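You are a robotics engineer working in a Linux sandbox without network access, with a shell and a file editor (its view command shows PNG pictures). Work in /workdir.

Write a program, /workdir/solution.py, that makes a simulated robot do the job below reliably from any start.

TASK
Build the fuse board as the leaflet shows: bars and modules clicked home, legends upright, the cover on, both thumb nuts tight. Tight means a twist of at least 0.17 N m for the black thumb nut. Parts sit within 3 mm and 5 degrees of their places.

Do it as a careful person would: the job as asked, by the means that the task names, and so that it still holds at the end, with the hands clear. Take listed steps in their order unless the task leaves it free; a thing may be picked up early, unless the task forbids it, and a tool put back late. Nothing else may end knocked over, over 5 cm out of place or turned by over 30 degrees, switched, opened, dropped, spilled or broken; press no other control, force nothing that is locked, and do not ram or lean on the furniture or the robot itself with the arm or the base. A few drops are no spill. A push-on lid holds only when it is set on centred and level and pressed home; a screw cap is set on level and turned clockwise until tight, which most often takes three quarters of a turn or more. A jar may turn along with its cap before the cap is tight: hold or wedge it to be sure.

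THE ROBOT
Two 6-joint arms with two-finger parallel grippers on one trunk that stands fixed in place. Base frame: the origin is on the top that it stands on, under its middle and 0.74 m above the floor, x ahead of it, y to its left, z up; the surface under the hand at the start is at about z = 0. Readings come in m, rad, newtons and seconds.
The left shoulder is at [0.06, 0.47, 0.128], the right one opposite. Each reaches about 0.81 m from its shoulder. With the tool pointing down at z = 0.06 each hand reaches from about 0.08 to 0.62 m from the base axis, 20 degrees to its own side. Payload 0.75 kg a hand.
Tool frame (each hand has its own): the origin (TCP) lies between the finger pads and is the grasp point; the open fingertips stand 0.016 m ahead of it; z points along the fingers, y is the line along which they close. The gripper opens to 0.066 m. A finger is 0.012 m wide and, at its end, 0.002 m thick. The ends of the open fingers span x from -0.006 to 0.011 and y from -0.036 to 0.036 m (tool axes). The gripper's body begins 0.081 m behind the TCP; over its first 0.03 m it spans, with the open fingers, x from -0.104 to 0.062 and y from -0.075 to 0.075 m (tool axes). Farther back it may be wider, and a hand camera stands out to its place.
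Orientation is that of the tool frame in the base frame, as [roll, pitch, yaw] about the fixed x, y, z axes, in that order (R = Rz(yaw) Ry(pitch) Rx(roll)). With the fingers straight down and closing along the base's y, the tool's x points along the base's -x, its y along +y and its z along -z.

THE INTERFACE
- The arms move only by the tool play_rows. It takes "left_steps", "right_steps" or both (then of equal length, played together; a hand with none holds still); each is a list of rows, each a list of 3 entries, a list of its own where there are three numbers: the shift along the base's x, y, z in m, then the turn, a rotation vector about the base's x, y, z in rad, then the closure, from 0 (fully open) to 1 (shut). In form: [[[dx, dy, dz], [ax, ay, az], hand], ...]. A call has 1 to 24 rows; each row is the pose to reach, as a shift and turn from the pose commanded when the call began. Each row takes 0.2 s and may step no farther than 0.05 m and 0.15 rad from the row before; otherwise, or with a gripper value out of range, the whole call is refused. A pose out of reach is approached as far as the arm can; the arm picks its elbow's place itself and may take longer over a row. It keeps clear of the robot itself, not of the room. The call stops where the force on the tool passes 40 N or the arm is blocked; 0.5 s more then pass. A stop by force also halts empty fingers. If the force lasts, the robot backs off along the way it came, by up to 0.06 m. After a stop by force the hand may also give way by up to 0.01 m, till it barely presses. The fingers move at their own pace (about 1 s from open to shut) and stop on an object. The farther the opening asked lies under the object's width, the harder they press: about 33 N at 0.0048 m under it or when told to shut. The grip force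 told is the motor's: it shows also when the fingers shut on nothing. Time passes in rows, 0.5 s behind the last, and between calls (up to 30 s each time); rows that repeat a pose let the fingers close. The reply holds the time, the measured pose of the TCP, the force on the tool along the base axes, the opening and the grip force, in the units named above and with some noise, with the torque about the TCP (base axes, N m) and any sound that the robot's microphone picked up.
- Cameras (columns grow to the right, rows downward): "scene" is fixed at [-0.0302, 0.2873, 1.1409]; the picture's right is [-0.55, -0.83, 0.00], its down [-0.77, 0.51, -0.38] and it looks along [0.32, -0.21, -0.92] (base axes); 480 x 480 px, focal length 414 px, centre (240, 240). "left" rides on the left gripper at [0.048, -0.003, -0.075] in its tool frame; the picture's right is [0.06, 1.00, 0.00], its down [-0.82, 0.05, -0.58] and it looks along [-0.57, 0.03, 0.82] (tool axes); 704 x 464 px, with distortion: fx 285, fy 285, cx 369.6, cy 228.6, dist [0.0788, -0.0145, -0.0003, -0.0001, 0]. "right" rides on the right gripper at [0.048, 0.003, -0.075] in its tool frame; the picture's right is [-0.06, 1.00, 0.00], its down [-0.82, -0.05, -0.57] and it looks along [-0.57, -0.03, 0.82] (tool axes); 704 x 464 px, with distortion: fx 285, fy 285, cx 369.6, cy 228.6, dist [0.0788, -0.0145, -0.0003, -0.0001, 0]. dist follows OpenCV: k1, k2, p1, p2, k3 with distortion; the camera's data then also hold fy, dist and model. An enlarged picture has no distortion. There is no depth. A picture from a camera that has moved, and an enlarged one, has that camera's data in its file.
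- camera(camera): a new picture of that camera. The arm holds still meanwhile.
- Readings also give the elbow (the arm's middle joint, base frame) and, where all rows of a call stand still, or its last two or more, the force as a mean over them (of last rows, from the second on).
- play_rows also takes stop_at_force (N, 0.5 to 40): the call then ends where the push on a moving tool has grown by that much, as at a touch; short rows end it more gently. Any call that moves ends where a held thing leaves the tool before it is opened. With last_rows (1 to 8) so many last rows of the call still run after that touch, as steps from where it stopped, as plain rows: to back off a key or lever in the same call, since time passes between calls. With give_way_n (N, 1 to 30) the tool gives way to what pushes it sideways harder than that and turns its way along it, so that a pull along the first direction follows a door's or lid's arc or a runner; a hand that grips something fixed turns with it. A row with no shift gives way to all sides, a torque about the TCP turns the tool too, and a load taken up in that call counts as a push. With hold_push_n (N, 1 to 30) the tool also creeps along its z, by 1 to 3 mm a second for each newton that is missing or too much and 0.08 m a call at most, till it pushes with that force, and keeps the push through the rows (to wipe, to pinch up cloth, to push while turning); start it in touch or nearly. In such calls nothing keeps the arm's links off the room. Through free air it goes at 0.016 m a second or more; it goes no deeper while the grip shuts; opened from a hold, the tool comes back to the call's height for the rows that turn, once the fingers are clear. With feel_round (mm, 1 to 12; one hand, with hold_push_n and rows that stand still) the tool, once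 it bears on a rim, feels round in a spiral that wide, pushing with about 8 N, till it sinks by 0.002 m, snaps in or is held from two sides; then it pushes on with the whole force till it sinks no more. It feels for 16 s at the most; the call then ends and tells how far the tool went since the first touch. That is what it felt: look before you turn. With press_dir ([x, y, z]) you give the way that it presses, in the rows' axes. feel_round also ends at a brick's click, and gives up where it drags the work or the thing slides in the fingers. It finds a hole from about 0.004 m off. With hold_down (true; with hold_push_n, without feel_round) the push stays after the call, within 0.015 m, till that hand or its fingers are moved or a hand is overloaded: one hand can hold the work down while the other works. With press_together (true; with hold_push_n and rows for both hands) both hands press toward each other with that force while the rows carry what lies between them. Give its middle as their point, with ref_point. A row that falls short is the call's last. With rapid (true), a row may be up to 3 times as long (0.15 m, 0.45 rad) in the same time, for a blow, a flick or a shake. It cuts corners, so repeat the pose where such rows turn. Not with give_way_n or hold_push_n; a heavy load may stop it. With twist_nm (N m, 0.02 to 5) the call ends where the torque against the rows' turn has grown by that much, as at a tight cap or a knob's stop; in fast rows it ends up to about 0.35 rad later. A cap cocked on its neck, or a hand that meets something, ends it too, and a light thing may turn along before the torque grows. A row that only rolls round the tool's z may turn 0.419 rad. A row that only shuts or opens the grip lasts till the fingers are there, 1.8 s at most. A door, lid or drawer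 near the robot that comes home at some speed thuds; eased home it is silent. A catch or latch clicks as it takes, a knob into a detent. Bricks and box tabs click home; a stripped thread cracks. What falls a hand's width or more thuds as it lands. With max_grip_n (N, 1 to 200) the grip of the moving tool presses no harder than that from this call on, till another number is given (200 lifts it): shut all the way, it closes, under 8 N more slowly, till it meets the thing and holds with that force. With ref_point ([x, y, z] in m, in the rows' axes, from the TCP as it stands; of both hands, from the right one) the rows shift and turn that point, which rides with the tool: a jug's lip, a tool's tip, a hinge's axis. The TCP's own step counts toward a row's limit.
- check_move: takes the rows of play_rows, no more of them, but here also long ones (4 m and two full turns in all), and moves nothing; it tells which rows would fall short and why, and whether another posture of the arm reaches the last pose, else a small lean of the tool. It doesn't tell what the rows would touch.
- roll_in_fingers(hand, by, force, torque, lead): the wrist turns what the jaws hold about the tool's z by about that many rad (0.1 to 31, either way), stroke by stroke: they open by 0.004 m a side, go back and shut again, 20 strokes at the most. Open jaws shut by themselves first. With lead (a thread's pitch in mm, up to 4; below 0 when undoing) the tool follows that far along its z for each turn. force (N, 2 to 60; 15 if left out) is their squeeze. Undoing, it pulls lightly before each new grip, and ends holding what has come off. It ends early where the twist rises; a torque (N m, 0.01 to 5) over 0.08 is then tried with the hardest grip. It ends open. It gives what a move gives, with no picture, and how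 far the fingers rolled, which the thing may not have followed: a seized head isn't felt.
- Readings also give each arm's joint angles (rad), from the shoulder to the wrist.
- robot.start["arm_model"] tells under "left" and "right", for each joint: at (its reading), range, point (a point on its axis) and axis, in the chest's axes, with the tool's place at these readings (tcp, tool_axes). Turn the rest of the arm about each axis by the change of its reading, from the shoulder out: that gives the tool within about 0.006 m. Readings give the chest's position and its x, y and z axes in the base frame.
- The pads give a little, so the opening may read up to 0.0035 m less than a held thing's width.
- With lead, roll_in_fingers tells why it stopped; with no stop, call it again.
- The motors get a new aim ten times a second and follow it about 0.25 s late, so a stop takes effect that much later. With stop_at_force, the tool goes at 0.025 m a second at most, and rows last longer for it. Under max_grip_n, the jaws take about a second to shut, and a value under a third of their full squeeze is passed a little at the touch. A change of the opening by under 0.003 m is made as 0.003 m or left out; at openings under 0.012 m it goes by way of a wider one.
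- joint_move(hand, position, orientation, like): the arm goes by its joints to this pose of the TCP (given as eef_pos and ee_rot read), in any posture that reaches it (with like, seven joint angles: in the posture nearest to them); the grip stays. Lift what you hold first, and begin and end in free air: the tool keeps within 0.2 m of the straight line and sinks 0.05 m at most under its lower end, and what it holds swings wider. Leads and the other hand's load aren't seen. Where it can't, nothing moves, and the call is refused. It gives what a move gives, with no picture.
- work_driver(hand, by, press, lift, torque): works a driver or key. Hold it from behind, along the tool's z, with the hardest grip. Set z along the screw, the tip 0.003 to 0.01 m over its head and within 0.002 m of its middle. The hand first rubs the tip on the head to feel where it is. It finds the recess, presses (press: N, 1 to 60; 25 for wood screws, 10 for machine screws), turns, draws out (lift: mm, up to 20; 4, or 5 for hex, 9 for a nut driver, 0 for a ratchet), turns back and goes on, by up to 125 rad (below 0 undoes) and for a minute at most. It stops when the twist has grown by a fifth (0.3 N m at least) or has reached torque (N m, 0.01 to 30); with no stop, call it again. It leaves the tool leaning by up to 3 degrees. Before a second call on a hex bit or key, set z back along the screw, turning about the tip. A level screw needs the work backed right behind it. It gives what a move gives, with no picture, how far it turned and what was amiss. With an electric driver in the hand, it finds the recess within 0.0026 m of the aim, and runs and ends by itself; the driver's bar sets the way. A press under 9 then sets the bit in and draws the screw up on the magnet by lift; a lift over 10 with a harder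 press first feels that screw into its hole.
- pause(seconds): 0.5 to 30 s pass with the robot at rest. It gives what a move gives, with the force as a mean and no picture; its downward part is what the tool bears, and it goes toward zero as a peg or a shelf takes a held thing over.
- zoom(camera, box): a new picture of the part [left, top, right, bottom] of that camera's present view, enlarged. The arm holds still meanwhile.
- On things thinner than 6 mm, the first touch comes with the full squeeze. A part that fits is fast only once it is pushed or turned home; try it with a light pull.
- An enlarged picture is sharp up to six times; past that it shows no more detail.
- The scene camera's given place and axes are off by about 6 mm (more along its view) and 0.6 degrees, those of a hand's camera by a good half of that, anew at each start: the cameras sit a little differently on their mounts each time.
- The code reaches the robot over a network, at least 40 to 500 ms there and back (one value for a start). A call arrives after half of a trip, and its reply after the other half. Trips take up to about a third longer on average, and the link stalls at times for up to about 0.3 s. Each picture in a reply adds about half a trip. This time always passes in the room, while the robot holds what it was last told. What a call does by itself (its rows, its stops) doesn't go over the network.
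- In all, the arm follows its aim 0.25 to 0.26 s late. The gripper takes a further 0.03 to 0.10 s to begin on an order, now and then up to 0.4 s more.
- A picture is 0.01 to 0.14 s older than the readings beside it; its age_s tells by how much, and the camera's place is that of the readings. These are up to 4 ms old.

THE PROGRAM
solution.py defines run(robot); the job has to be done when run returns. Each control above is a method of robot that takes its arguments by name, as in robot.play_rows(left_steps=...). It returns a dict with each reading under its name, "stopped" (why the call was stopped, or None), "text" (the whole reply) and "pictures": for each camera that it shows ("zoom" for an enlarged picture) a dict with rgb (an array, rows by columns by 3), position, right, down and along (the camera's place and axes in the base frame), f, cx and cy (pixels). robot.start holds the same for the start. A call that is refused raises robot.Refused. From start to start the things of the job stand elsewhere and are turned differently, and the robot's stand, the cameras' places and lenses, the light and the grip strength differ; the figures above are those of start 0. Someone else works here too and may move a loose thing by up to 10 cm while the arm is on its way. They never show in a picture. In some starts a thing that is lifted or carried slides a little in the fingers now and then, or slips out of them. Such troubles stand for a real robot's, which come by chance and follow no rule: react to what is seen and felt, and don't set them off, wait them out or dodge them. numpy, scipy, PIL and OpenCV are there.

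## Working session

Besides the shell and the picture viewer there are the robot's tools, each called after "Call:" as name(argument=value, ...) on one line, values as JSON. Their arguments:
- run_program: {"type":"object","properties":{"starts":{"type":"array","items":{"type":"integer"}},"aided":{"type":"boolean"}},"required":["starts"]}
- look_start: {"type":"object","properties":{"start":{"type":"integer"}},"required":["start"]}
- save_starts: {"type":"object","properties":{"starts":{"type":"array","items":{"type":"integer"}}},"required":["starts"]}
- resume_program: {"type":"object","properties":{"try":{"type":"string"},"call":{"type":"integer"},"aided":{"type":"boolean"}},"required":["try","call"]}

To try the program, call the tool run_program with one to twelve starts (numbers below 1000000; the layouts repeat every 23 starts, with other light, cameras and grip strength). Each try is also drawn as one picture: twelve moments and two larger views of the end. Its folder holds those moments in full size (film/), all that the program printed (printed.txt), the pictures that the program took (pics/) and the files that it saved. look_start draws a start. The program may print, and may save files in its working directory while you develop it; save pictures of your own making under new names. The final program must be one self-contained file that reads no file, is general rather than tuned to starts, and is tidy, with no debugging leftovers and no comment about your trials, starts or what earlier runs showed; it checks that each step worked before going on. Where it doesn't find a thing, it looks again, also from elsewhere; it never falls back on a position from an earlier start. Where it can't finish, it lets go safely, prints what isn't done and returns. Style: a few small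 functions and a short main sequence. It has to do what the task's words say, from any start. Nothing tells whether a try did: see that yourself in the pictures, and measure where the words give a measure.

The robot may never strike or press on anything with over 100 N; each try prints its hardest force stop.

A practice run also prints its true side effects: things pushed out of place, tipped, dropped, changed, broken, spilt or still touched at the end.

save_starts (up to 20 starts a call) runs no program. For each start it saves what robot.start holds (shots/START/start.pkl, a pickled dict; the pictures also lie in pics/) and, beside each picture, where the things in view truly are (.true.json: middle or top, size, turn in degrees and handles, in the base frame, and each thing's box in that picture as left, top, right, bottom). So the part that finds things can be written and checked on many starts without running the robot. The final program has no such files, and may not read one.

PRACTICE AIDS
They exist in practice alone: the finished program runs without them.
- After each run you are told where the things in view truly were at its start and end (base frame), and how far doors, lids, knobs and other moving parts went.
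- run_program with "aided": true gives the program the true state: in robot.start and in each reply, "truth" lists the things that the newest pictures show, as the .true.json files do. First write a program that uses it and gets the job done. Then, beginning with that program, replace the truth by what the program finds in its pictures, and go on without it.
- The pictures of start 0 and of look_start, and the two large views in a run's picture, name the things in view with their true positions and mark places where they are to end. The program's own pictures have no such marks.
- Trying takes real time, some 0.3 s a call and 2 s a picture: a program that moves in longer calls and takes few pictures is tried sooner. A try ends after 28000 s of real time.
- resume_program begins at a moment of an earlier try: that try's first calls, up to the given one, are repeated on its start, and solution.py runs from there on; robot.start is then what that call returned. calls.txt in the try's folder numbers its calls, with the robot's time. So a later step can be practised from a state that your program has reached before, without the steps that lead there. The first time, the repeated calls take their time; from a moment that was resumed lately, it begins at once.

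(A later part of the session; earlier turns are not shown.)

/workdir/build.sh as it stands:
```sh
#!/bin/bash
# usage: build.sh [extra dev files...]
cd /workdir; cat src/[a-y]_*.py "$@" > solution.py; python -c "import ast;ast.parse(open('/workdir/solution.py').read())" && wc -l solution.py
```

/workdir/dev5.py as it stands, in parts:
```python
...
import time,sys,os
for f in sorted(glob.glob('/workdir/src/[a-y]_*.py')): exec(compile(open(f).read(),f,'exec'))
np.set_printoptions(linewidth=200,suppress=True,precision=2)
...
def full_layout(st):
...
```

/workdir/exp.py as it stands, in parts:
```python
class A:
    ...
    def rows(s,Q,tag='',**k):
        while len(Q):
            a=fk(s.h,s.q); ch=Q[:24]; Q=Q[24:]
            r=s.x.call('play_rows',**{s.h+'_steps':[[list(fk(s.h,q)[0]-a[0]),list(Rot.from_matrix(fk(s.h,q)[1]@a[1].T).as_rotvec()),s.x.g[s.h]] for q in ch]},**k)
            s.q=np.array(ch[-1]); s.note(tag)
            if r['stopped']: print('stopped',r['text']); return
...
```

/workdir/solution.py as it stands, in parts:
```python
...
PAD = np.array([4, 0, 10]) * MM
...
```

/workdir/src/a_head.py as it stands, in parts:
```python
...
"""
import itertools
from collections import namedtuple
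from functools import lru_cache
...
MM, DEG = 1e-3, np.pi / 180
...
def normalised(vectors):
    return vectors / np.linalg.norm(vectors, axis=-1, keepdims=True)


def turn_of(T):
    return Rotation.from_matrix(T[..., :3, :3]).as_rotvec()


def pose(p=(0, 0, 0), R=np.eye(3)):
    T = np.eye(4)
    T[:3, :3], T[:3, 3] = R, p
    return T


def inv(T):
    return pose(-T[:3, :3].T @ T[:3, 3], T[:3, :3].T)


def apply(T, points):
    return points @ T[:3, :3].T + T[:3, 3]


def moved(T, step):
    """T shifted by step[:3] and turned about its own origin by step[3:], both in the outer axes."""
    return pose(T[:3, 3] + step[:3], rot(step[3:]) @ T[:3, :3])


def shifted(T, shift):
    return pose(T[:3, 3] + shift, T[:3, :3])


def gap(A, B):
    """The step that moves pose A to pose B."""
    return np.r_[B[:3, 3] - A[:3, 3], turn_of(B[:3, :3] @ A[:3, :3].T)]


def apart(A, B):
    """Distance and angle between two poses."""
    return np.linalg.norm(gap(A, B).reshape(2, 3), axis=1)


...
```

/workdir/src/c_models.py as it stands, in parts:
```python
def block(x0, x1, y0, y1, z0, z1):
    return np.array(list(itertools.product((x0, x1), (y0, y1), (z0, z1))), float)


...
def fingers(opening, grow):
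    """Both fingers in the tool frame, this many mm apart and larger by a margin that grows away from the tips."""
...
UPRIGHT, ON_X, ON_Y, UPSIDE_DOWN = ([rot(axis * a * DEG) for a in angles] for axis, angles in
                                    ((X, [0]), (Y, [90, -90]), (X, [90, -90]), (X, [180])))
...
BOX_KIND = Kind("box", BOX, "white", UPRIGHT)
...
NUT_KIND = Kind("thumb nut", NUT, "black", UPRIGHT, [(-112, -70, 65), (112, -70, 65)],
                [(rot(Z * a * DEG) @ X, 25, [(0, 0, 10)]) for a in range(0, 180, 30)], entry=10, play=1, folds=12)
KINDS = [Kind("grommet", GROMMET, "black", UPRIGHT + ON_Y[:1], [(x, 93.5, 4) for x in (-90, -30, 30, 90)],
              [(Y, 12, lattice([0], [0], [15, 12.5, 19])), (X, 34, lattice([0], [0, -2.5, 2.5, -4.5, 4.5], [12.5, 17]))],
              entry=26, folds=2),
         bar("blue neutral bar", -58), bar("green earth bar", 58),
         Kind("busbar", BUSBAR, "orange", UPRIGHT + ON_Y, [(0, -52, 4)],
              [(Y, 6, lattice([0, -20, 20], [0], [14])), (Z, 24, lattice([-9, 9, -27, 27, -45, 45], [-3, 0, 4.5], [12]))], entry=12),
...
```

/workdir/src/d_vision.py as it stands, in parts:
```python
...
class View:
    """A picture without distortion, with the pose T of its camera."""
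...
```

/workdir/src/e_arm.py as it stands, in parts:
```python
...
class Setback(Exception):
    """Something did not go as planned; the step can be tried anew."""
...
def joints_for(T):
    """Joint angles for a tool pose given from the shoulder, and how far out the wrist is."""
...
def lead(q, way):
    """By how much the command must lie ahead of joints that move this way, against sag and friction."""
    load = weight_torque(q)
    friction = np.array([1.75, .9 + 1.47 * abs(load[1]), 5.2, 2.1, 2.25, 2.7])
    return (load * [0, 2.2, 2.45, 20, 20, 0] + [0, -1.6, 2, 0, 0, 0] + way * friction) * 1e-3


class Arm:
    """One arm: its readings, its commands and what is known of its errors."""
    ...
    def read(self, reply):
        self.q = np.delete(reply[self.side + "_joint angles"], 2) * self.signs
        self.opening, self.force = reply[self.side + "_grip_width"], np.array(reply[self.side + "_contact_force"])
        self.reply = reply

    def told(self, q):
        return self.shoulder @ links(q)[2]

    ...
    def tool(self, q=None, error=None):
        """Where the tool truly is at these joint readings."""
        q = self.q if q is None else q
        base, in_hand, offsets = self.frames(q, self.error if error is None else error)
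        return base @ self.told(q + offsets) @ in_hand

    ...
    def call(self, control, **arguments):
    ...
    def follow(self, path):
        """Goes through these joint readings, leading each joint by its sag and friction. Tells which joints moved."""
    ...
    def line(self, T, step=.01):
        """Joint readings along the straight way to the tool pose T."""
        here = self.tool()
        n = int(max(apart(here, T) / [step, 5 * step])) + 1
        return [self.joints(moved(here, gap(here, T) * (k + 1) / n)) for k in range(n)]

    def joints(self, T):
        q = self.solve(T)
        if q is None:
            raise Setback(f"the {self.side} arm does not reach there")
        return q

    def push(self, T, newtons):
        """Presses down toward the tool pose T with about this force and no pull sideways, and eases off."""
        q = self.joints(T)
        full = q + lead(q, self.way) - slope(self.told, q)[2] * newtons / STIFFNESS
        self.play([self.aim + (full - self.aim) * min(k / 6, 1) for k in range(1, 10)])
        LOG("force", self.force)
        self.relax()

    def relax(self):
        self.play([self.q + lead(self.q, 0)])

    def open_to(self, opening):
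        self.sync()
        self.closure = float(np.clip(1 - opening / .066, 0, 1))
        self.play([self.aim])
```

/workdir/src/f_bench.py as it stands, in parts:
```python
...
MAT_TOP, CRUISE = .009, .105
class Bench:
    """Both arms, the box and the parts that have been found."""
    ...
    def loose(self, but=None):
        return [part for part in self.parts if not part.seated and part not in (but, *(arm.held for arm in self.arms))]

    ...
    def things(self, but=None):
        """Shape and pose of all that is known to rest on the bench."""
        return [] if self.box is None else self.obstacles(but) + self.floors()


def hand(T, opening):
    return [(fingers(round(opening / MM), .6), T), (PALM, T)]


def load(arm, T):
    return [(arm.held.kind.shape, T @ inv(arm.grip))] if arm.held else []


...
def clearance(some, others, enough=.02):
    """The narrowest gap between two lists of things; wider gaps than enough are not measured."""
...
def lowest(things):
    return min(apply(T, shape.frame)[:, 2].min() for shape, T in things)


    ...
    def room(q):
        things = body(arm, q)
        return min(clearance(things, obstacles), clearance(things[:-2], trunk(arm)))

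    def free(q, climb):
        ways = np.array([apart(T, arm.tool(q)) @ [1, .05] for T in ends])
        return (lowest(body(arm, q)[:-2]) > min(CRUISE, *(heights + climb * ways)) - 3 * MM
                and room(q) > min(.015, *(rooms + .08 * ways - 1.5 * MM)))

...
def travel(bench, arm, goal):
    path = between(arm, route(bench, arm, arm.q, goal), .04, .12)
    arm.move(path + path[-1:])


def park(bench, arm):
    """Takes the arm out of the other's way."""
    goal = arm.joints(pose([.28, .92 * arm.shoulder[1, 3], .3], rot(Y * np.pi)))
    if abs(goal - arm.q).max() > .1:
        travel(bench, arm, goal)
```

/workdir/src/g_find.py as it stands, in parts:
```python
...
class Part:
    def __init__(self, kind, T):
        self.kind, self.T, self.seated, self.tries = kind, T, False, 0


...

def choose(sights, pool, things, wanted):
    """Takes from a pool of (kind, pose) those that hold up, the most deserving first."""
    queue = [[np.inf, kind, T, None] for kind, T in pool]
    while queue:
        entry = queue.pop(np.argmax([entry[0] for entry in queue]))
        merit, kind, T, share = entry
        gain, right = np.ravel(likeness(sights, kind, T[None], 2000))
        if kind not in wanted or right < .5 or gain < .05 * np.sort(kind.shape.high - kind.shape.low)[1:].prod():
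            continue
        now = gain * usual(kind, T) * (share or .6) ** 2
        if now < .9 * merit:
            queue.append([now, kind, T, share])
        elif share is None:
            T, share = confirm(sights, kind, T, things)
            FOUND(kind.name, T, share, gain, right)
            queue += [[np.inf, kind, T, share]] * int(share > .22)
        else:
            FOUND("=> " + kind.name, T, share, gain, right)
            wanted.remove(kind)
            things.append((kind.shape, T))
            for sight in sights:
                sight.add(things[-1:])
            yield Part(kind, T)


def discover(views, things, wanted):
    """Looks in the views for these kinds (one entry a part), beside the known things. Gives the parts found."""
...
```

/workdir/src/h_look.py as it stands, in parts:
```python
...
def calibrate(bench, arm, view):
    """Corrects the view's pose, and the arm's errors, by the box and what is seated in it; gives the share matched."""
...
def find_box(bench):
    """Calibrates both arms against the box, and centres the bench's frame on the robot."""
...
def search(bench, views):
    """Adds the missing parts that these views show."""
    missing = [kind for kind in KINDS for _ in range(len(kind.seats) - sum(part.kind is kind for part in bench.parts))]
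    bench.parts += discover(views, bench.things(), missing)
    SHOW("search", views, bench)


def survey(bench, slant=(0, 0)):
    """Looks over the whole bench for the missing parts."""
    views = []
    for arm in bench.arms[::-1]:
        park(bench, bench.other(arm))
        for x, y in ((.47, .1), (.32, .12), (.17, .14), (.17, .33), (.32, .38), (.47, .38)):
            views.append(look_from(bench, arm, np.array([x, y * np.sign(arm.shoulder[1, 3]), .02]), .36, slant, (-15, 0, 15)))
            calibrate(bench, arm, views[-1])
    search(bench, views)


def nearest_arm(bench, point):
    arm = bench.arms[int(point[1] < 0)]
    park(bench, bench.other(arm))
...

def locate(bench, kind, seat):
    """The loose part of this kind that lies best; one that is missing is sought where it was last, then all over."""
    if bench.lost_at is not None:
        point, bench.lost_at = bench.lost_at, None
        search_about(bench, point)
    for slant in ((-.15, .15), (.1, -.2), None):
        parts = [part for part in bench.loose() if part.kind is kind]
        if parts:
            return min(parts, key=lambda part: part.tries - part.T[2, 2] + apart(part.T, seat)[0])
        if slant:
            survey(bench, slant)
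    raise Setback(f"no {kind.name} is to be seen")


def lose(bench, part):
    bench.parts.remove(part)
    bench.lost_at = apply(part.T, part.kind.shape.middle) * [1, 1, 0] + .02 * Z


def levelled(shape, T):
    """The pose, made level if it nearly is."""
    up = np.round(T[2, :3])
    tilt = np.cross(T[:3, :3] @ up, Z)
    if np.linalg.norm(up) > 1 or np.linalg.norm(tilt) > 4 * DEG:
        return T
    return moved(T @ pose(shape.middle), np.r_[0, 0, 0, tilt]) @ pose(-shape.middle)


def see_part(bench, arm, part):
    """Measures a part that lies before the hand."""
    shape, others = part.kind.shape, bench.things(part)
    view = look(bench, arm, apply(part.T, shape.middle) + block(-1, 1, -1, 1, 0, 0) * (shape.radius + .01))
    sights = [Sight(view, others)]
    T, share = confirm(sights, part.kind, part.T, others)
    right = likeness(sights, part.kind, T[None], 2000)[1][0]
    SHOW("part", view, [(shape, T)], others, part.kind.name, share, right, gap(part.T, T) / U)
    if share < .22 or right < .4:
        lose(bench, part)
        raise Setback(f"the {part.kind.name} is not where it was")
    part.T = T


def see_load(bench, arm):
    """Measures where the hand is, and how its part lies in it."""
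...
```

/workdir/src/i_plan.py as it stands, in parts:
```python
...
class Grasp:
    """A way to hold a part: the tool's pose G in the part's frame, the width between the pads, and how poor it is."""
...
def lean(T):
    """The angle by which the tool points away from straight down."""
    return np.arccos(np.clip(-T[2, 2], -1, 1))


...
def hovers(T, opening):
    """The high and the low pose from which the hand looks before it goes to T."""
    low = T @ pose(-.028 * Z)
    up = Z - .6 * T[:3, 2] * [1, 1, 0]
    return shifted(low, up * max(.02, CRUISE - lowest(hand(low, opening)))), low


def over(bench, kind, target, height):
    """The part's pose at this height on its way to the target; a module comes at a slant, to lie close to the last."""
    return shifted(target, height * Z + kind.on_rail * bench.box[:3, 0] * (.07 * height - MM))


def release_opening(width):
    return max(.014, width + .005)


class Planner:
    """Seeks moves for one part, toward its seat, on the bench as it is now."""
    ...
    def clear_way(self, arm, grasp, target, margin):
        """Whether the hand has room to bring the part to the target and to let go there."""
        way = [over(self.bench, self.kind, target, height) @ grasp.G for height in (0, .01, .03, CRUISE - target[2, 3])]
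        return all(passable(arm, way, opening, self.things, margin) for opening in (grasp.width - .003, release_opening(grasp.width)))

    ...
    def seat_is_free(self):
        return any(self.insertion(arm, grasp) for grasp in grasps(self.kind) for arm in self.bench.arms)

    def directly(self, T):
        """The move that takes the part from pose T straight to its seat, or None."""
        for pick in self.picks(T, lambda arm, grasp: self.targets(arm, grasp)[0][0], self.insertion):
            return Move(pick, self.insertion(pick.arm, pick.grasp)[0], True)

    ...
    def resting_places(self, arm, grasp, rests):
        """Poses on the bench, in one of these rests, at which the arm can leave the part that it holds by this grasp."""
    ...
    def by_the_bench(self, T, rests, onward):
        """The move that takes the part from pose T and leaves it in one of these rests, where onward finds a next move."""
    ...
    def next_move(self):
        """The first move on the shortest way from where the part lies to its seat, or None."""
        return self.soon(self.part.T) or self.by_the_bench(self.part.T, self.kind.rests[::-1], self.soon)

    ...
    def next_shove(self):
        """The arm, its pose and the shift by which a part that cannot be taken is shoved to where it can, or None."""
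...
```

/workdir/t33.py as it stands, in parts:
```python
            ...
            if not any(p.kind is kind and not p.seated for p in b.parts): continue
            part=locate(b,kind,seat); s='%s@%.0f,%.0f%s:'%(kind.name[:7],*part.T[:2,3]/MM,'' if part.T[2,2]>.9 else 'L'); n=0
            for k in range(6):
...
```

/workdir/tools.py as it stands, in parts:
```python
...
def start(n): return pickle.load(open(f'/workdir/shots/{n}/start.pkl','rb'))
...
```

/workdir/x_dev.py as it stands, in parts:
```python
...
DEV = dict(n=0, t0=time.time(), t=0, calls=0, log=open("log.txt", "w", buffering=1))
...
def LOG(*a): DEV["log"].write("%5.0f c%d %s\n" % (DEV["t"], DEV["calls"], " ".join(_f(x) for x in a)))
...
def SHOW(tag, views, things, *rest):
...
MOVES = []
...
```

```bash
cd /workdir; cat > src/j_work.py <<'E'


# ---------------------------------------------------------------- handling

def reach(bench, arm, T):
    travel(bench, arm, arm.joints(T))


def close_on(pick, part):
    arm, grasp = pick.arm, pick.grasp
    arm.move(arm.line(part.T @ grasp.G, .007))
    if apart(part.T @ grasp.G, arm.tool())[0] > 2 * MM:
        arm.move(arm.line(part.T @ grasp.G))
    LOG("at grasp", gap(part.T @ grasp.G, arm.tool()) / U)
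    arm.open_to(0)
    LOG("width", arm.opening / MM, grasp.width / MM)
    if not -.005 < arm.opening - grasp.width < .003:
        let_go(arm, pick.opening)
        raise Setback(f"the fingers missed the {part.kind.name}")
    arm.held, arm.grip, arm.clicked = part, grasp.G, False


def let_go(arm, opening, back=.03):
    """Opens the hand where it is and draws it back along the fingers."""
    arm.relax()
    if arm.held:
        arm.held.T, arm.held = arm.tool() @ inv(arm.grip), None
    arm.open_to(opening)
    arm.move(arm.line(arm.tool() @ pose(-back * Z)))


def pick_up(planner, pick):
    bench, part, arm, planned = planner.bench, planner.part, pick.arm, planner.part.T
    LOG("pick", part.kind.name, arm.side, lean(part.T @ pick.grasp.G) / DEG, apply(pick.grasp.G, PAD) / MM, pick.grasp.G[:3, 2], pick.opening)
    park(bench, bench.other(arm))
    reach(bench, arm, hovers(part.T @ pick.grasp.G, pick.opening)[0])
    see_part(bench, arm, part)
    opening = apart(planned, part.T)[1] < 20 * DEG and planner.opening(arm, pick.grasp, part.T)
    if not opening:
        raise Setback(f"the {part.kind.name} lies otherwise than it seemed")
    arm.open_to(opening)
    arm.move(arm.line(hovers(part.T @ pick.grasp.G, opening)[1]))
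    see_part(bench, arm, part)
    close_on(pick, part)
    arm.move(arm.line(shifted(arm.tool(), .025 * Z), .006))


def set_down(bench, arm, T):
    """Leaves the held part on the bench at pose T."""
    part, opening = arm.held, arm.opening + .014
    LOG("set down", T[:3, 3] / MM, lean(T @ arm.grip) / DEG)
    reach(bench, arm, shifted(T, .03 * Z) @ arm.grip)
    see_load(bench, arm)
    arm.move(arm.line(shifted(T, .005 * Z) @ arm.grip))
    arm.follow(arm.line(shifted(T, -.003 * Z) @ arm.grip, .002))
    LOG("down", gap(T @ arm.grip, arm.tool()) / U)
    let_go(arm, opening)
    part.T = T


def hand_over(bench, give, take, T):
    """Passes the held part to the other hand at pose T."""
    part = give.arm.held
    LOG("hand over", T[:3, 3] / MM, apply(take.grasp.G, PAD) / MM, take.grasp.G[:3, 2])
    reach(bench, give.arm, T @ give.arm.grip)
    see_load(bench, give.arm)
    reach(bench, take.arm, part.T @ take.grasp.G @ pose(-.07 * Z))
    take.arm.open_to(take.opening)
    see_part(bench, take.arm, part)
    take.arm.move(take.arm.line(part.T @ take.grasp.G @ pose(-.03 * Z)))
    see_part(bench, take.arm, part)
    close_on(take, part)
    let_go(give.arm, give.opening, .07)
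    park(bench, give.arm)


def shove(planner):
    """Pushes a part with the shut fingertips to where there is more room."""
    bench, part, plan = planner.bench, planner.part, planner.next_shove()
    if plan is None:
        lose(bench, part)
        raise Setback(f"the {part.kind.name} can be neither taken nor shoved")
    arm, T, way = plan
    LOG("shove", part.kind.name, arm.side, way / MM, lean(T) / DEG)
    park(bench, bench.other(arm))
    reach(bench, arm, hovers(T, 0)[0])
    T = T @ pose() if False else T
    before = apply(part.T, part.kind.shape.middle)
    see_part(bench, arm, part)
    T = shifted(T, (apply(part.T, part.kind.shape.middle) - before) * [1, 1, 0])
    arm.open_to(0)
    arm.move(arm.line(hovers(T, 0)[1]) + [arm.joints(T)])
    arm.follow(arm.line(shifted(T, way + 3 * MM * normalised(way)), .004))
    let_go(arm, 0)
    part.T = shifted(part.T, way)
    lose(bench, part)


def move_aside(planner, suits):
    """Puts a part where it suits better, or else shoves it."""
    move = planner.by_the_bench(planner.part.T, planner.kind.rests, suits)
    if move is None:
        return shove(planner)
    pick_up(planner, move.pick)
    set_down(planner.bench, move.pick.arm, move.goal)


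def fetch(bench, kind, seat):
    """Gets a part into a hand that can seat it, turning it on the bench or between the hands if need be.

    Gives the arm and the pose that the part is to take.
    """
    for _ in range(8):
        part = locate(bench, kind)
        planner = Planner(bench, part, seat)
        if not planner.seat_is_free():
            other = min(bench.loose(), key=lambda p: clearance([(p.kind.shape, p.T)], [(kind.shape, seat)], .3))
            move_aside(Planner(bench, other, other.T), lambda T: apart(T, seat)[0] > .1)
            continue
        move = planner.next_move()
        if move is None:
            shove(planner) if part.sure else lose(bench, part)
            continue
        pick_up(planner, move.pick)
        if move.handover:
            hand_over(bench, move.pick, *move.handover)
            return move.handover[0].arm, move.goal
        if move.seats:
            return move.pick.arm, move.goal
        set_down(bench, move.pick.arm, move.goal)
    raise Setback(f"the {kind.name} cannot be got into a grip that seats it")


def miss(arm, target):
    """How far the held part's corners are from the target at most, along and across it, and how high it is."""
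    shape, T = arm.held.kind.shape, inv(target) @ arm.tool() @ inv(arm.grip)
    corners = block(*np.c_[shape.low, shape.high].ravel()[:4], 0, 0)
    return np.r_[abs(apply(T, corners) - corners)[:, :2].max(0), T[2, 3]]


def bring(bench, arm, target):
    """Takes the held part to a little over its seat, measuring on the way how it lies in the hand."""
    part = arm.held
    reach(bench, arm, over(bench, part.kind, target, CRUISE - target[2, 3]) @ arm.grip)
    see_load(bench, arm)
    if not Planner(bench, part, target).clear_way(arm, Grasp(arm.grip, arm.opening + MM), target, -1.5 * MM):
        raise Setback(f"the {part.kind.name} lies badly in the hand")
    arm.move(arm.line(over(bench, part.kind, target, part.kind.entry + .012) @ arm.grip))
    see_load(bench, arm)


def rub(arm, T):
    """Slides the held part round and round pose T, ever wider, and rocks it about the vertical."""
    twist = .6 * MM / arm.held.kind.shape.radius
    arm.follow([arm.joints(moved(T, np.r_[r * MM * np.cos(4 * r), r * MM * np.sin(4 * r), 0, 0, 0, r * twist * np.sin(1.6 * r)]) @ arm.grip)
                for r in [*np.linspace(1, 5, 20), 0]])


def enter(bench, arm, target):
    """Lowers the held part into the mouth of its seat; anew while it comes down on the rim."""
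    kind = arm.held.kind
    above, below = (over(bench, kind, target, kind.entry + height) for height in (.004, -.007))
    for attempt in range(12):
        arm.move(arm.line(above @ arm.grip))
        if attempt % 4 == 3 or attempt and not kind.play:
            see_load(bench, arm)
            arm.move(arm.line(above @ arm.grip))
        LOG("above", gap(above @ arm.grip, arm.tool()) / U)
        arm.follow(arm.line(below @ arm.grip, .0025))
        LOG("peck", miss(arm, below) / MM - [0, 0, 7], gap(below, arm.tool() @ inv(arm.grip)) / U, arm.force)
        if not kind.play and miss(arm, below)[2] > .004:
            rub(arm, below)
            LOG("rubbed", miss(arm, below) / MM - [0, 0, 7], arm.force)
        along, across, high = miss(arm, below)
        if high < .004 or max(along, across) < kind.play or arm.clicked:
            return
    raise Setback(f"the {kind.name} does not go into its seat")


def press_home(bench, arm, target):
    """Pushes the held part down, ever harder till it clicks or lies on its seat."""
    kind = arm.held.kind
    arm.follow(arm.line(over(bench, kind, target, 0) @ arm.grip, .003))
    for newtons in (16, 24, 32, 38) if kind.play else (10, 20):
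        if arm.clicked:
            break
        arm.push(over(bench, kind, target, 0) @ arm.grip, newtons)
        LOG("pushed", newtons, gap(target, arm.tool() @ inv(arm.grip)) / U, arm.clicked)
        if not kind.play and miss(arm, target)[2] < 1.5 * MM:
            break


def screw_down(bench, arm, target):
    """Turns the held nut clockwise till it is tight."""
    for _ in range(5):
        arm.call("roll_in_fingers", hand=arm.side, by=31, force=20, torque=.25, lead=1.0)
        LOG("rolled", gap(target, arm.tool() @ inv(arm.grip)) / U, arm.opening)
        if "twist" in arm.reply["text"].lower() or "torque" in str(arm.reply["stopped"]):
            break


def insert(bench, arm, target):
    """Seats the held part, lets go of it and checks it by sight."""
    part, opening = arm.held, release_opening(arm.opening + .002)
    bring(bench, arm, target)
    enter(bench, arm, target)
    (screw_down if part.kind is NUT_KIND else press_home)(bench, arm, target)
    let_go(arm, opening)
    see_part(bench, arm, part)
    off = gap(target, part.T)
    LOG("left", off / U, arm.clicked)
    if np.linalg.norm(off[:2]) > 2.5 * MM or off[2] > (2.5 if arm.clicked or not part.kind.play else .9) * MM:
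        raise Setback(f"the {part.kind.name} is not home")
    part.T, part.seated = target, True


def free_hand(bench, arm):
    """Puts down what the hand holds, or notes where it fell."""
    arm.relax()
    part = arm.held
    if part and arm.opening < .002:
        part.T, arm.held = arm.tool() @ inv(arm.grip), None
        lose(bench, part)
        arm.open_to(.03)
    elif part and bench.other(arm).held is part:
        let_go(arm, arm.opening + .01, .07)
    elif part:
        arm.move(arm.line(shifted(arm.tool(), max(.01, CRUISE - lowest(load(arm, arm.tool()))) * Z)))
        park(bench, bench.other(arm))
        rests = part.kind.rests + ON_X + ON_Y + UPSIDE_DOWN
        for R in rests:
            for T in Planner(bench, part, part.T).resting_places(arm, Grasp(arm.grip, arm.opening), [R]):
                return set_down(bench, arm, T)
        raise Setback(f"no place to put the {part.kind.name} down")


def persist(bench, job, tries=6):
    """Does a job, and after a setback frees the hands and starts it anew."""
    for attempt in range(tries):
        try:
            for arm in bench.arms if attempt else ():
                free_hand(bench, arm)
            return job()
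        except Setback as setback:
            LOG("SETBACK", setback)
            if attempt == tries - 1:
                raise


def stage_nuts(bench):
    """Moves the nuts that the finished board would keep the hands from."""
    board, nuts = copy.copy(bench), sorted((part for part in bench.loose() if part.kind is NUT_KIND), key=lambda part: -part.T[1, 3])
    board.parts = [Part(kind, bench.box @ seat) for kind in KINDS[:-1] for seat in kind.seats] + nuts
    for nut, seat in zip(nuts, NUT_KIND.seats):
        later = Planner(board, nut, bench.box @ seat)
        if not later.directly(nut.T):
            move_aside(Planner(bench, nut, later.seat), later.directly)
E
python - <<'E'
def sub(f,a,b):
    s=open('/workdir/src/'+f).read(); assert a in s,(f,a); open('/workdir/src/'+f,'w').write(s.replace(a,b))
sub('j_work.py','    T = T @ pose() if False else T\n','')
sub('a_head.py','import itertools\n','import copy\nimport itertools\n')
sub('g_find.py','self.kind, self.T, self.seated, self.tries = kind, T, False, 0','self.kind, self.T, self.seated, self.sure = kind, T, False, False')
sub('h_look.py','def locate(bench, kind, seat):\n    """The loose part of this kind that lies best;','def locate(bench, kind):\n    """The leftmost loose part of this kind;')
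sub('h_look.py','return min(parts, key=lambda part: part.tries - part.T[2, 2] + apart(part.T, seat)[0])','return max(parts, key=lambda part: part.T[1, 3])')
sub('h_look.py','''    bench.parts += discover(views, bench.things(), missing)
    SHOW("search", views, bench)
''','''    found = discover(views, bench.things(), missing)
    bench.parts += found
    SHOW("search", views, bench)
    return found
''')
sub('h_look.py','''        calibrate(bench, arm, views[-1])
    search(bench, views)


def locate''','''        calibrate(bench, arm, views[-1])
    for part in search(bench, views):
        part.sure = True


def locate''')
sub('h_look.py','''        raise Setback(f"the {part.kind.name} is not where it was")
    part.T = T
''','''        raise Setback(f"the {part.kind.name} is not where it was")
    part.T = T if any(part is a.held for a in bench.arms) else levelled(shape, T)
''')
sub('g_find.py','yield Part(kind, T)','yield Part(kind, levelled(kind.shape, T) if kind is not BOX_KIND else T)')
# levelled belongs with finding
s=open('/workdir/src/h_look.py').read(); a=s.index('def levelled'); b=s.index('def see_part'); lev=s[a:b]
open('/workdir/src/h_look.py','w').write(s[:a]+s[b:])
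sub('g_find.py','def choose(',lev+'def choose(')
E
sed -i 's/locate(b,kind,seat)/locate(b,kind)/' t33.py
cat > x_main1.py <<'E'
def save_state(bench, step):
    arms = [{k: v for k, v in a.__dict__.items() if k not in ("robot", "reply", "held")} for a in bench.arms]
    pickle.dump(dict(box=bench.box, parts=[(p.kind.name, p.T, p.seated) for p in bench.parts], arms=arms, step=step, t=DEV["t"]), open("st%02d.pkl" % step, "wb"))
STEPS = [(kind, seat) for kind in KINDS for seat in kind.seats]
def restore(robot):
    import glob
    for f in sorted(glob.glob("/workdir/runs/*/st[0-9][0-9].pkl"))[::-1]:
        d = pickle.load(open(f, "rb"))
        if abs(d["t"] - robot.start["t"]) < 15 and all(abs(np.delete(robot.start[a["side"] + "_joint angles"], 2) * a["signs"] - a["q"]).max() < .01 for a in d["arms"]):
            bench = Bench.__new__(Bench); bench.box, bench.lost_at, bench.arms, bench.parts = d["box"], None, [], []
            for a in d["arms"]:
                arm = Arm.__new__(Arm); arm.__dict__.update(a); arm.robot, arm.held, arm.synced = robot, None, False; arm.read(robot.start); bench.arms.append(arm)
            for n, T, s in d["parts"]:
                bench.parts.append(Part([k for k in KINDS if k.name == n][0], T)); bench.parts[-1].seated = s
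            LOG("restored", f)
            return bench, d["step"]
def run(robot):
    done = ""
    try:
        if robot.start["t"] > 1:
            bench, step0 = restore(robot); DEV['bench'] = bench
        else:
            bench, step0 = Bench(robot), 0; DEV['bench'] = bench
            find_box(bench)
            LOG("box", bench.box[:3, 3] / MM, turn_of(bench.box) / DEG)
            survey(bench)
            pickle.dump(dict(box=bench.box, parts=[(p.kind.name, p.T) for p in bench.parts], arms=[(a.error, a.mount, a.q) for a in bench.arms]), open("state.pkl", "wb"))
        for step, (kind, seat) in enumerate(STEPS):
            if step < step0 or step not in TODO: continue
            save_state(bench, step)
            LOG("=====", step, kind.name, round(time.time() - DEV["t0"]))
            try:
                if step == 7: persist(bench, lambda: stage_nuts(bench))
                persist(bench, lambda: insert(bench, *fetch(bench, kind, bench.box @ seat)), TRIES)
                done += "+"
            except Setback as s:
                done += "-"; LOG("FAILED", s)
                persist(bench, lambda: [free_hand(bench, a) for a in bench.arms], 2)
                for p in bench.loose():
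                    if p.kind is kind and apart(p.T, bench.box @ seat)[0] < .01: p.seated = True
        for arm in bench.arms: park(bench, arm)
    except Exception:
        LOG(traceback.format_exc()); print(traceback.format_exc()[-300:])
    pickle.dump(MOVES, open('moves.pkl', 'wb'))
    print(done, round(time.time() - DEV["t0"]))
TODO, TRIES = range(0, 9), 3
E
./build.sh x_dev.py x_main1.py
```

```text
1769 solution.py
```

```bash
cd /workdir; sed -i 's/^TODO, TRIES = .*/TODO, TRIES = range(0, 20), 3/' x_main1.py; ./build.sh x_dev.py x_main1.py; python -m pyflakes solution.py 2>/dev/null | head
```

```text
1769 solution.py
```

Call:
run_program(starts=[0,2,7,20])

```text
start 0: the program ran to its end; ended at 75 s after 47 calls; force stops 0; side effects: none; picture: runs/017_start0/film.png
truly, at the start (base frame, m): slide-in grommet middle [0.5, 0.437, 0.021], turned 35.0 degrees; slide-in grommet middle [0.44, 0.441, 0.021], turned -83.0 degrees; slide-in grommet middle [0.532, 0.315, 0.011], turned -137.0 degrees; slide-in grommet middle [0.492, 0.184, 0.021], turned 110.0 degrees; orange busbar middle [0.483, -0.339, 0.021], turned 110.0 degrees; fuse board cover middle [0.297, 0.362, 0.033], turned 78.0 degrees; blue neutral bar middle [0.485, 0.074, 0.016], turned 83.0 degrees; green earth bar middle [0.48, -0.021, 0.021], turned -90.0 degrees; red main switch middle [0.169, -0.129, 0.024], turned -180.0 degrees; white trip switch middle [0.37, -0.155, 0.047], turned -90.0 degrees; black breaker middle [0.37, -0.318, 0.047], turned -90.0 degrees; purple breaker middle [0.245, -0.22, 0.047], turned -90.0 degrees; purple breaker middle [0.37, -0.367, 0.047], turned -90.0 degrees; yellow breaker middle [0.245, -0.318, 0.047], turned -90.0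 degrees; blue breaker middle [0.37, -0.269, 0.047], turned -90.0 degrees; blue breaker middle [0.245, -0.367, 0.047], turned -90.0 degrees
truly, at the end (base frame, m): slide-in grommet middle [0.5, 0.437, 0.021], turned 35.0 degrees; slide-in grommet middle [0.44, 0.441, 0.021], turned -83.0 degrees; slide-in grommet middle [0.532, 0.315, 0.011], turned -137.0 degrees; slide-in grommet middle [0.492, 0.184, 0.021], turned 110.0 degrees; orange busbar middle [0.483, -0.339, 0.021], turned 110.0 degrees; fuse board cover middle [0.297, 0.362, 0.033], turned 78.0 degrees; blue neutral bar middle [0.485, 0.074, 0.016], turned 83.0 degrees; green earth bar middle [0.48, -0.021, 0.021], turned -90.0 degrees; red main switch middle [0.169, -0.129, 0.024], turned -180.0 degrees; white trip switch middle [0.37, -0.155, 0.047], turned -90.0 degrees; black breaker middle [0.37, -0.318, 0.047], turned -90.0 degrees; purple breaker middle [0.245, -0.22, 0.047], turned -90.0 degrees; purple breaker middle [0.37, -0.367, 0.047], turned -90.0 degrees; yellow breaker middle [0.245, -0.318, 0.047], turned -90.0 degrees; blue breaker middle [0.37, -0.269, 0.047], turned -90.0 degrees; blue breaker middle [0.245, -0.367, 0.047], turned -90.0 degrees
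]), open("st%02d.pkl" % step, "wb"))
    ~~~~~~~~~~~^^^^^^^^^^^^^^^^^^^^^^^^^^^^^^^^^^^^^^^^^^^^^^^^^^^^^^^^^^^^^^^^^^^^^^^^^^^^^^^^^^^^^^^^^^^^^^^^^^^^^^^^^^^^^^^^^^^^^^^^^^^^^^^^^^^^^^^^^^^^^^^^^^^
_pickle.PicklingError: Can't pickle <class '<run_path>.View'>: import of module '<run_path>' failed

 111

start 2: the program ran to its end; ended at 69 s after 47 calls; force stops 0; side effects: none; picture: runs/017_start2/film.png
truly, at the start (base frame, m): slide-in grommet middle [0.419, 0.402, 0.021], turned 90.0 degrees; slide-in grommet middle [0.485, 0.427, 0.021], turned 127.0 degrees; slide-in grommet middle [0.433, 0.271, 0.021], turned 92.0 degrees; slide-in grommet middle [0.475, 0.247, 0.021], turned -90.0 degrees; orange busbar middle [0.527, -0.303, 0.02], turned -166.0 degrees; fuse board cover middle [0.305, 0.345, 0.033], turned -90.0 degrees; blue neutral bar middle [0.442, 0.151, 0.016], turned 90.0 degrees; green earth bar middle [0.441, 0.047, 0.016], turned -79.0 degrees; red main switch middle [0.135, -0.184, 0.022], turned -178.0 degrees; white trip switch middle [0.37, -0.155, 0.047], turned -90.0 degrees; black breaker middle [0.37, -0.318, 0.047], turned -90.0 degrees; purple breaker middle [0.245, -0.22, 0.047], turned -90.0 degrees; purple breaker middle [0.37, -0.367, 0.047], turned -90.0 degrees; yellow breaker middle [0.245, -0.318, 0.047], turned -90.0 degrees; blue breaker middle [0.37, -0.269, 0.047], turned -90.0 degrees; blue breaker middle [0.245, -0.367, 0.047], turned -90.0 degrees
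truly, at the end (base frame, m): slide-in grommet middle [0.419, 0.402, 0.021], turned 90.0 degrees; slide-in grommet middle [0.485, 0.427, 0.021], turned 127.0 degrees; slide-in grommet middle [0.433, 0.271, 0.021], turned 92.0 degrees; slide-in grommet middle [0.475, 0.247, 0.021], turned -90.0 degrees; orange busbar middle [0.527, -0.303, 0.02], turned -166.0 degrees; fuse board cover middle [0.305, 0.345, 0.033], turned -90.0 degrees; blue neutral bar middle [0.442, 0.151, 0.016], turned 90.0 degrees; green earth bar middle [0.441, 0.047, 0.016], turned -79.0 degrees; red main switch middle [0.135, -0.184, 0.022], turned -178.0 degrees; white trip switch middle [0.37, -0.155, 0.047], turned -90.0 degrees; black breaker middle [0.37, -0.318, 0.047], turned -90.0 degrees; purple breaker middle [0.245, -0.22, 0.047], turned -90.0 degrees; purple breaker middle [0.37, -0.367, 0.047], turned -90.0 degrees; yellow breaker middle [0.245, -0.318, 0.047], turned -90.0 degrees; blue breaker middle [0.37, -0.269, 0.047], turned -90.0 degrees; blue breaker middle [0.245, -0.367, 0.047], turned -90.0 degrees
]), open("st%02d.pkl" % step, "wb"))
    ~~~~~~~~~~~^^^^^^^^^^^^^^^^^^^^^^^^^^^^^^^^^^^^^^^^^^^^^^^^^^^^^^^^^^^^^^^^^^^^^^^^^^^^^^^^^^^^^^^^^^^^^^^^^^^^^^^^^^^^^^^^^^^^^^^^^^^^^^^^^^^^^^^^^^^^^^^^^^^
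_pickle.PicklingError: Can't pickle <class '<run_path>.View'>: import of module '<run_path>' failed

 110

start 7: the program ran to its end; ended at 80 s after 47 calls; force stops 0; side effects: none; picture: runs/017_start7/film.png
truly, at the start (base frame, m): slide-in grommet middle [0.486, 0.303, 0.021], turned 163.0 degrees; slide-in grommet middle [0.509, 0.392, 0.021], turned 3.0 degrees; slide-in grommet middle [0.432, 0.343, 0.021], turned -161.0 degrees; slide-in grommet middle [0.482, 0.197, 0.021], turned -120.0 degrees; orange busbar middle [0.46, -0.356, 0.021], turned 99.0 degrees; fuse board cover middle [0.305, 0.345, 0.033], turned -90.0 degrees; blue neutral bar middle [0.432, 0.127, 0.016], turned 78.0 degrees; green earth bar middle [0.459, -0.043, 0.016], turned -34.0 degrees; red main switch middle [0.155, 0.069, 0.022], turned 180.0 degrees; white trip switch middle [0.38, -0.147, 0.027], turned -111.0 degrees; black breaker middle [0.37, -0.318, 0.047], turned -90.0 degrees; purple breaker middle [0.245, -0.22, 0.047], turned -90.0 degrees; purple breaker middle [0.37, -0.367, 0.047], turned -90.0 degrees; yellow breaker middle [0.245, -0.318, 0.047], turned -90.0 degrees; blue breaker middle [0.37, -0.269, 0.047], turned -90.0 degrees; blue breaker middle [0.245, -0.367, 0.047], turned -90.0 degrees
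truly, at the end (base frame, m): slide-in grommet middle [0.486, 0.303, 0.021], turned 163.0 degrees; slide-in grommet middle [0.509, 0.392, 0.021], turned 3.0 degrees; slide-in grommet middle [0.432, 0.343, 0.021], turned -161.0 degrees; slide-in grommet middle [0.482, 0.197, 0.021], turned -120.0 degrees; orange busbar middle [0.46, -0.356, 0.021], turned 99.0 degrees; fuse board cover middle [0.305, 0.345, 0.033], turned -90.0 degrees; blue neutral bar middle [0.432, 0.127, 0.016], turned 78.0 degrees; green earth bar middle [0.459, -0.043, 0.016], turned -34.0 degrees; red main switch middle [0.155, 0.069, 0.022], turned 180.0 degrees; white trip switch middle [0.38, -0.147, 0.027], turned -111.0 degrees; black breaker middle [0.37, -0.318, 0.047], turned -90.0 degrees; purple breaker middle [0.245, -0.22, 0.047], turned -90.0 degrees; purple breaker middle [0.37, -0.367, 0.047], turned -90.0 degrees; yellow breaker middle [0.245, -0.318, 0.047], turned -90.0 degrees; blue breaker middle [0.37, -0.269, 0.047], turned -90.0 degrees; blue breaker middle [0.245, -0.367, 0.047], turned -90.0 degrees
]), open("st%02d.pkl" % step, "wb"))
    ~~~~~~~~~~~^^^^^^^^^^^^^^^^^^^^^^^^^^^^^^^^^^^^^^^^^^^^^^^^^^^^^^^^^^^^^^^^^^^^^^^^^^^^^^^^^^^^^^^^^^^^^^^^^^^^^^^^^^^^^^^^^^^^^^^^^^^^^^^^^^^^^^^^^^^^^^^^^^^
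_pickle.PicklingError: Can't pickle <class '<run_path>.View'>: import of module '<run_path>' failed

 118

start 20: the program ran to its end; ended at 95 s after 47 calls; force stops 0; side effects: none; picture: runs/017_start20/film.png
truly, at the start (base frame, m): slide-in grommet middle [0.534, 0.306, 0.011], turned 41.0 degrees; slide-in grommet middle [0.498, 0.368, 0.021], turned 121.0 degrees; slide-in grommet middle [0.437, 0.382, 0.021], turned 176.0 degrees; slide-in grommet middle [0.432, 0.259, 0.021], turned 99.0 degrees; orange busbar middle [0.504, -0.361, 0.021], turned -102.0 degrees; fuse board cover middle [0.305, 0.345, 0.033], turned -90.0 degrees; blue neutral bar middle [0.48, 0.101, 0.021], turned -90.0 degrees; green earth bar middle [0.439, 0.009, 0.016], turned 74.0 degrees; red main switch middle [0.162, -0.146, 0.023], turned 180.0 degrees; white trip switch middle [0.331, -0.141, 0.027], turned -113.0 degrees; black breaker middle [0.37, -0.318, 0.047], turned -90.0 degrees; purple breaker middle [0.245, -0.22, 0.047], turned -90.0 degrees; purple breaker middle [0.37, -0.367, 0.047], turned -90.0 degrees; yellow breaker middle [0.245, -0.318, 0.047], turned -90.0 degrees; blue breaker middle [0.37, -0.269, 0.047], turned -90.0 degrees; blue breaker middle [0.245, -0.367, 0.047], turned -90.0 degrees
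truly, at the end (base frame, m): slide-in grommet middle [0.534, 0.306, 0.011], turned 41.0 degrees; slide-in grommet middle [0.498, 0.368, 0.021], turned 121.0 degrees; slide-in grommet middle [0.437, 0.382, 0.021], turned 176.0 degrees; slide-in grommet middle [0.432, 0.259, 0.021], turned 99.0 degrees; orange busbar middle [0.504, -0.361, 0.021], turned -102.0 degrees; fuse board cover middle [0.305, 0.345, 0.033], turned -90.0 degrees; blue neutral bar middle [0.48, 0.101, 0.021], turned -90.0 degrees; green earth bar middle [0.439, 0.009, 0.016], turned 74.0 degrees; red main switch middle [0.162, -0.146, 0.023], turned 180.0 degrees; white trip switch middle [0.331, -0.141, 0.027], turned -113.0 degrees; black breaker middle [0.37, -0.318, 0.047], turned -90.0 degrees; purple breaker middle [0.245, -0.22, 0.047], turned -90.0 degrees; purple breaker middle [0.37, -0.367, 0.047], turned -90.0 degrees; yellow breaker middle [0.245, -0.318, 0.047], turned -90.0 degrees; blue breaker middle [0.37, -0.269, 0.047], turned -90.0 degrees; blue breaker middle [0.245, -0.367, 0.047], turned -90.0 degrees
]), open("st%02d.pkl" % step, "wb"))
    ~~~~~~~~~~~^^^^^^^^^^^^^^^^^^^^^^^^^^^^^^^^^^^^^^^^^^^^^^^^^^^^^^^^^^^^^^^^^^^^^^^^^^^^^^^^^^^^^^^^^^^^^^^^^^^^^^^^^^^^^^^^^^^^^^^^^^^^^^^^^^^^^^^^^^^^^^^^^^^
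_pickle.PicklingError: Can't pickle <class '<run_path>.View'>: import of module '<run_path>' failed

 123
```

```bash
cd /workdir; python - <<'E'
s=open('x_main1.py').read()
s=s.replace('''arms = [{k: v for k, v in a.__dict__.items() if k not in ("robot", "reply", "held")} for a in bench.arms]''','''arms = [{k: v if k != "eye" else dict(f=v.f, centre=v.centre, free=np.zeros(v.free.shape, bool), T=v.T) for k, v in a.__dict__.items() if k not in ("robot", "reply", "held")} for a in bench.arms]''')
s=s.replace('''arm.read(robot.start); bench.arms.append(arm)''','''arm.read(robot.start); bench.arms.append(arm)
                arm.eye = View.__new__(View); arm.eye.__dict__.update(a["eye"])''')
s=s.replace("print(traceback.format_exc()[-300:])","print(traceback.format_exc().strip().split('\\n')[-1][:100])")
open('x_main1.py','w').write(s)
E
cat > mock.py <<'E'
from dev5 import *
import dev5
class Mock:
    class Refused(Exception): pass
    def __init__(s,b):
        s.b=b; s.t=0; s.cmd={a.side:a.told(a.q) for a in b.arms}; s.close={a.side:0 for a in b.arms}; s.width={a.side:0 for a in b.arms}; s.n=0
    def reply(s,heard=''):
        r=dict(stopped=None,text='twist',t=s.t,heard=heard); s.n+=1
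        for a in s.b.arms:
            q=joints_for(inv(a.shoulder)@s.cmd[a.side])[0]; q=q-lead(q,a.way)
            r[a.side+'_joint angles']=np.insert(q*a.signs,2,0); r[a.side+'_contact_force']=[0,0,0]; r[a.side+'_grip_width']=max(.066*(1-s.close[a.side]),s.width[a.side])
            if .066*(1-s.close[a.side])>s.width[a.side]: s.width[a.side]=0
        return r
    def play_rows(s,**k):
        (name,rows),=k.items(); side=name[:-6]; assert len(rows)<=24
        last=np.zeros(6)
        for r in rows:
            d=np.r_[r[0],r[1]]; assert (apart(moved(np.eye(4),last),moved(np.eye(4),d))<[.05,.15]).all(),(last,d); last=d
        s.cmd[side]=moved(s.cmd[side],last); s.close[side]=rows[-1][2]; s.t+=.2*len(rows)+.7
        return s.reply('snap' if len(rows)==9 else '')
    def joint_move(s,hand,position,orientation):
        s.cmd[hand]=pose(position,Rotation.from_euler('xyz',orientation).as_matrix()); return s.reply()
    def roll_in_fingers(s,**k): return s.reply()
_close=dev5.close_on
def close_on2(pick,part): pick.arm.robot.width[pick.arm.side]=0; o=pick.arm.open_to; pick.arm.open_to=lambda x:(pick.arm.robot.width.__setitem__(pick.arm.side,pick.grasp.width-.001),o(x)); _close(pick,part); del pick.arm.open_to
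dev5.close_on=close_on2
dev5.see_part=lambda b,a,p:None
dev5.see_load=lambda b,a:setattr(a.held,'T',a.tool()@inv(a.grip))
def lose2(b,p): p.sure=True
dev5.lose=lose2
V=int(os.environ.get('V',0))
def LOG(*a):
    if V or a[0] in('SETBACK','shove'): print('   ',*a,flush=True)
dev5.LOG=LOG
_ph=dev5.press_home
def ph(b,a,t): _ph(b,a,t); a.move(a.line(t@a.grip)); a.move(a.line(t@a.grip))
dev5.press_home=dev5.screw_down=ph
for st in sys.argv[1:]:
    b=full_layout(int(st)); r=Mock(b); t0=time.time()
    for a in b.arms: a.robot=r
    try:
        for kind in KINDS:
            if kind is KINDS[4]: persist(b,lambda:stage_nuts(b))
            for seat in kind.seats:
                if not any(p.kind is kind for p in b.loose()): continue
                persist(b,lambda:insert(b,*fetch(b,kind,b.box@seat)),3)
    except Setback as s: print('FAILED',kind.name,s)
    print(st,'sim %.0f s, %d calls, cpu %.0f'%(r.t,r.n,time.time()-t0),flush=True)
E
export OMP_NUM_THREADS=1; (timeout 500 python mock.py 0 2 4 7 17 > v/p1.txt 2>&1 & timeout 500 python mock.py 19 20 1 8 10 > v/p2.txt 2>&1; wait); cat v/p1.txt v/p2.txt | cut -c1-200
```

```text
    SETBACK the grommet is not home
    SETBACK the grommet is not home
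    shove grommet left [-15.32  12.86   0.  ] 0.0
    SETBACK the grommet is not home
FAILED grommet the grommet is not home
0 sim 205 s, 122 calls, cpu 80
    SETBACK the grommet is not home
    SETBACK the grommet is not home
    SETBACK the grommet is not home
FAILED grommet the grommet is not home
2 sim 147 s, 96 calls, cpu 6
    SETBACK the grommet is not home
    SETBACK the grommet is not home
    SETBACK the grommet is not home
FAILED grommet the grommet is not home
4 sim 132 s, 86 calls, cpu 4
    SETBACK the grommet is not home
    SETBACK the grommet is not home
    SETBACK the grommet is not home
FAILED grommet the grommet is not home
7 sim 126 s, 84 calls, cpu 4
    SETBACK the grommet is not home
    SETBACK the grommet is not home
    SETBACK the grommet is not home
FAILED grommet the grommet is not home
17 sim 129 s, 85 calls, cpu 4
    SETBACK the grommet is not home
    SETBACK the grommet is not home
    SETBACK the grommet is not home
FAILED grommet the grommet is not home
19 sim 126 s, 84 calls, cpu 4
    SETBACK the grommet is not home
    SETBACK the grommet is not home
    SETBACK the grommet is not home
FAILED grommet the grommet is not home
20 sim 123 s, 84 calls, cpu 3
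    SETBACK the grommet is not home
    SETBACK the grommet is not home
    SETBACK the grommet is not home
FAILED grommet the grommet is not home
1 sim 131 s, 86 calls, cpu 4
    SETBACK the grommet is not home
    SETBACK the grommet is not home
    SETBACK the grommet is not home
FAILED grommet the grommet is not home
8 sim 150 s, 96 calls, cpu 4
    SETBACK the grommet is not home
    SETBACK the grommet is not home
    SETBACK the grommet is not home
FAILED grommet the grommet is not home
10 sim 126 s, 84 calls, cpu 3
```

```bash
cd /workdir; python - <<'E'
s=open('mock.py').read()
s=s.replace("dev5.see_part=lambda b,a,p:None","dev5.see_part=lambda b,a,p:setattr(p,'T',p.__dict__.pop('goal',p.T))")
s=s.replace("def ph(b,a,t): _ph(b,a,t);","def ph(b,a,t): a.held.goal=t; _ph(b,a,t);")
open('mock.py','w').write(s)
E
export OMP_NUM_THREADS=1; (timeout 500 python mock.py 0 2 4 7 17 > v/p1.txt 2>&1 & timeout 500 python mock.py 19 20 1 8 10 > v/p2.txt 2>&1; wait); cat v/p1.txt v/p2.txt | cut -c1-200
```

```text
0 sim 710 s, 422 calls, cpu 22
2 sim 704 s, 430 calls, cpu 20
4 sim 769 s, 447 calls, cpu 19
7 sim 696 s, 422 calls, cpu 23
    SETBACK no free way for the left arm
    SETBACK no free way for the left arm
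17 sim 757 s, 446 calls, cpu 25
19 sim 852 s, 485 calls, cpu 37
    SETBACK no free way for the right arm
20 sim 794 s, 477 calls, cpu 25
    shove green earth bar left [ 20.   -34.64   0.  ] 17.188733853924703
    SETBACK no free way for the left arm
    SETBACK the left arm does not reach there
    SETBACK the left arm does not reach there
FAILED red main switch the left arm does not reach there
1 sim 339 s, 191 calls, cpu 22
    shove white trip switch right [-10.    17.32   0.  ] 0.0
8 sim 773 s, 463 calls, cpu 39
    SETBACK no free way for the right arm
    shove white trip switch right [37.59 13.68  0.  ] 17.188733853924703
10 sim 816 s, 486 calls, cpu 41
```

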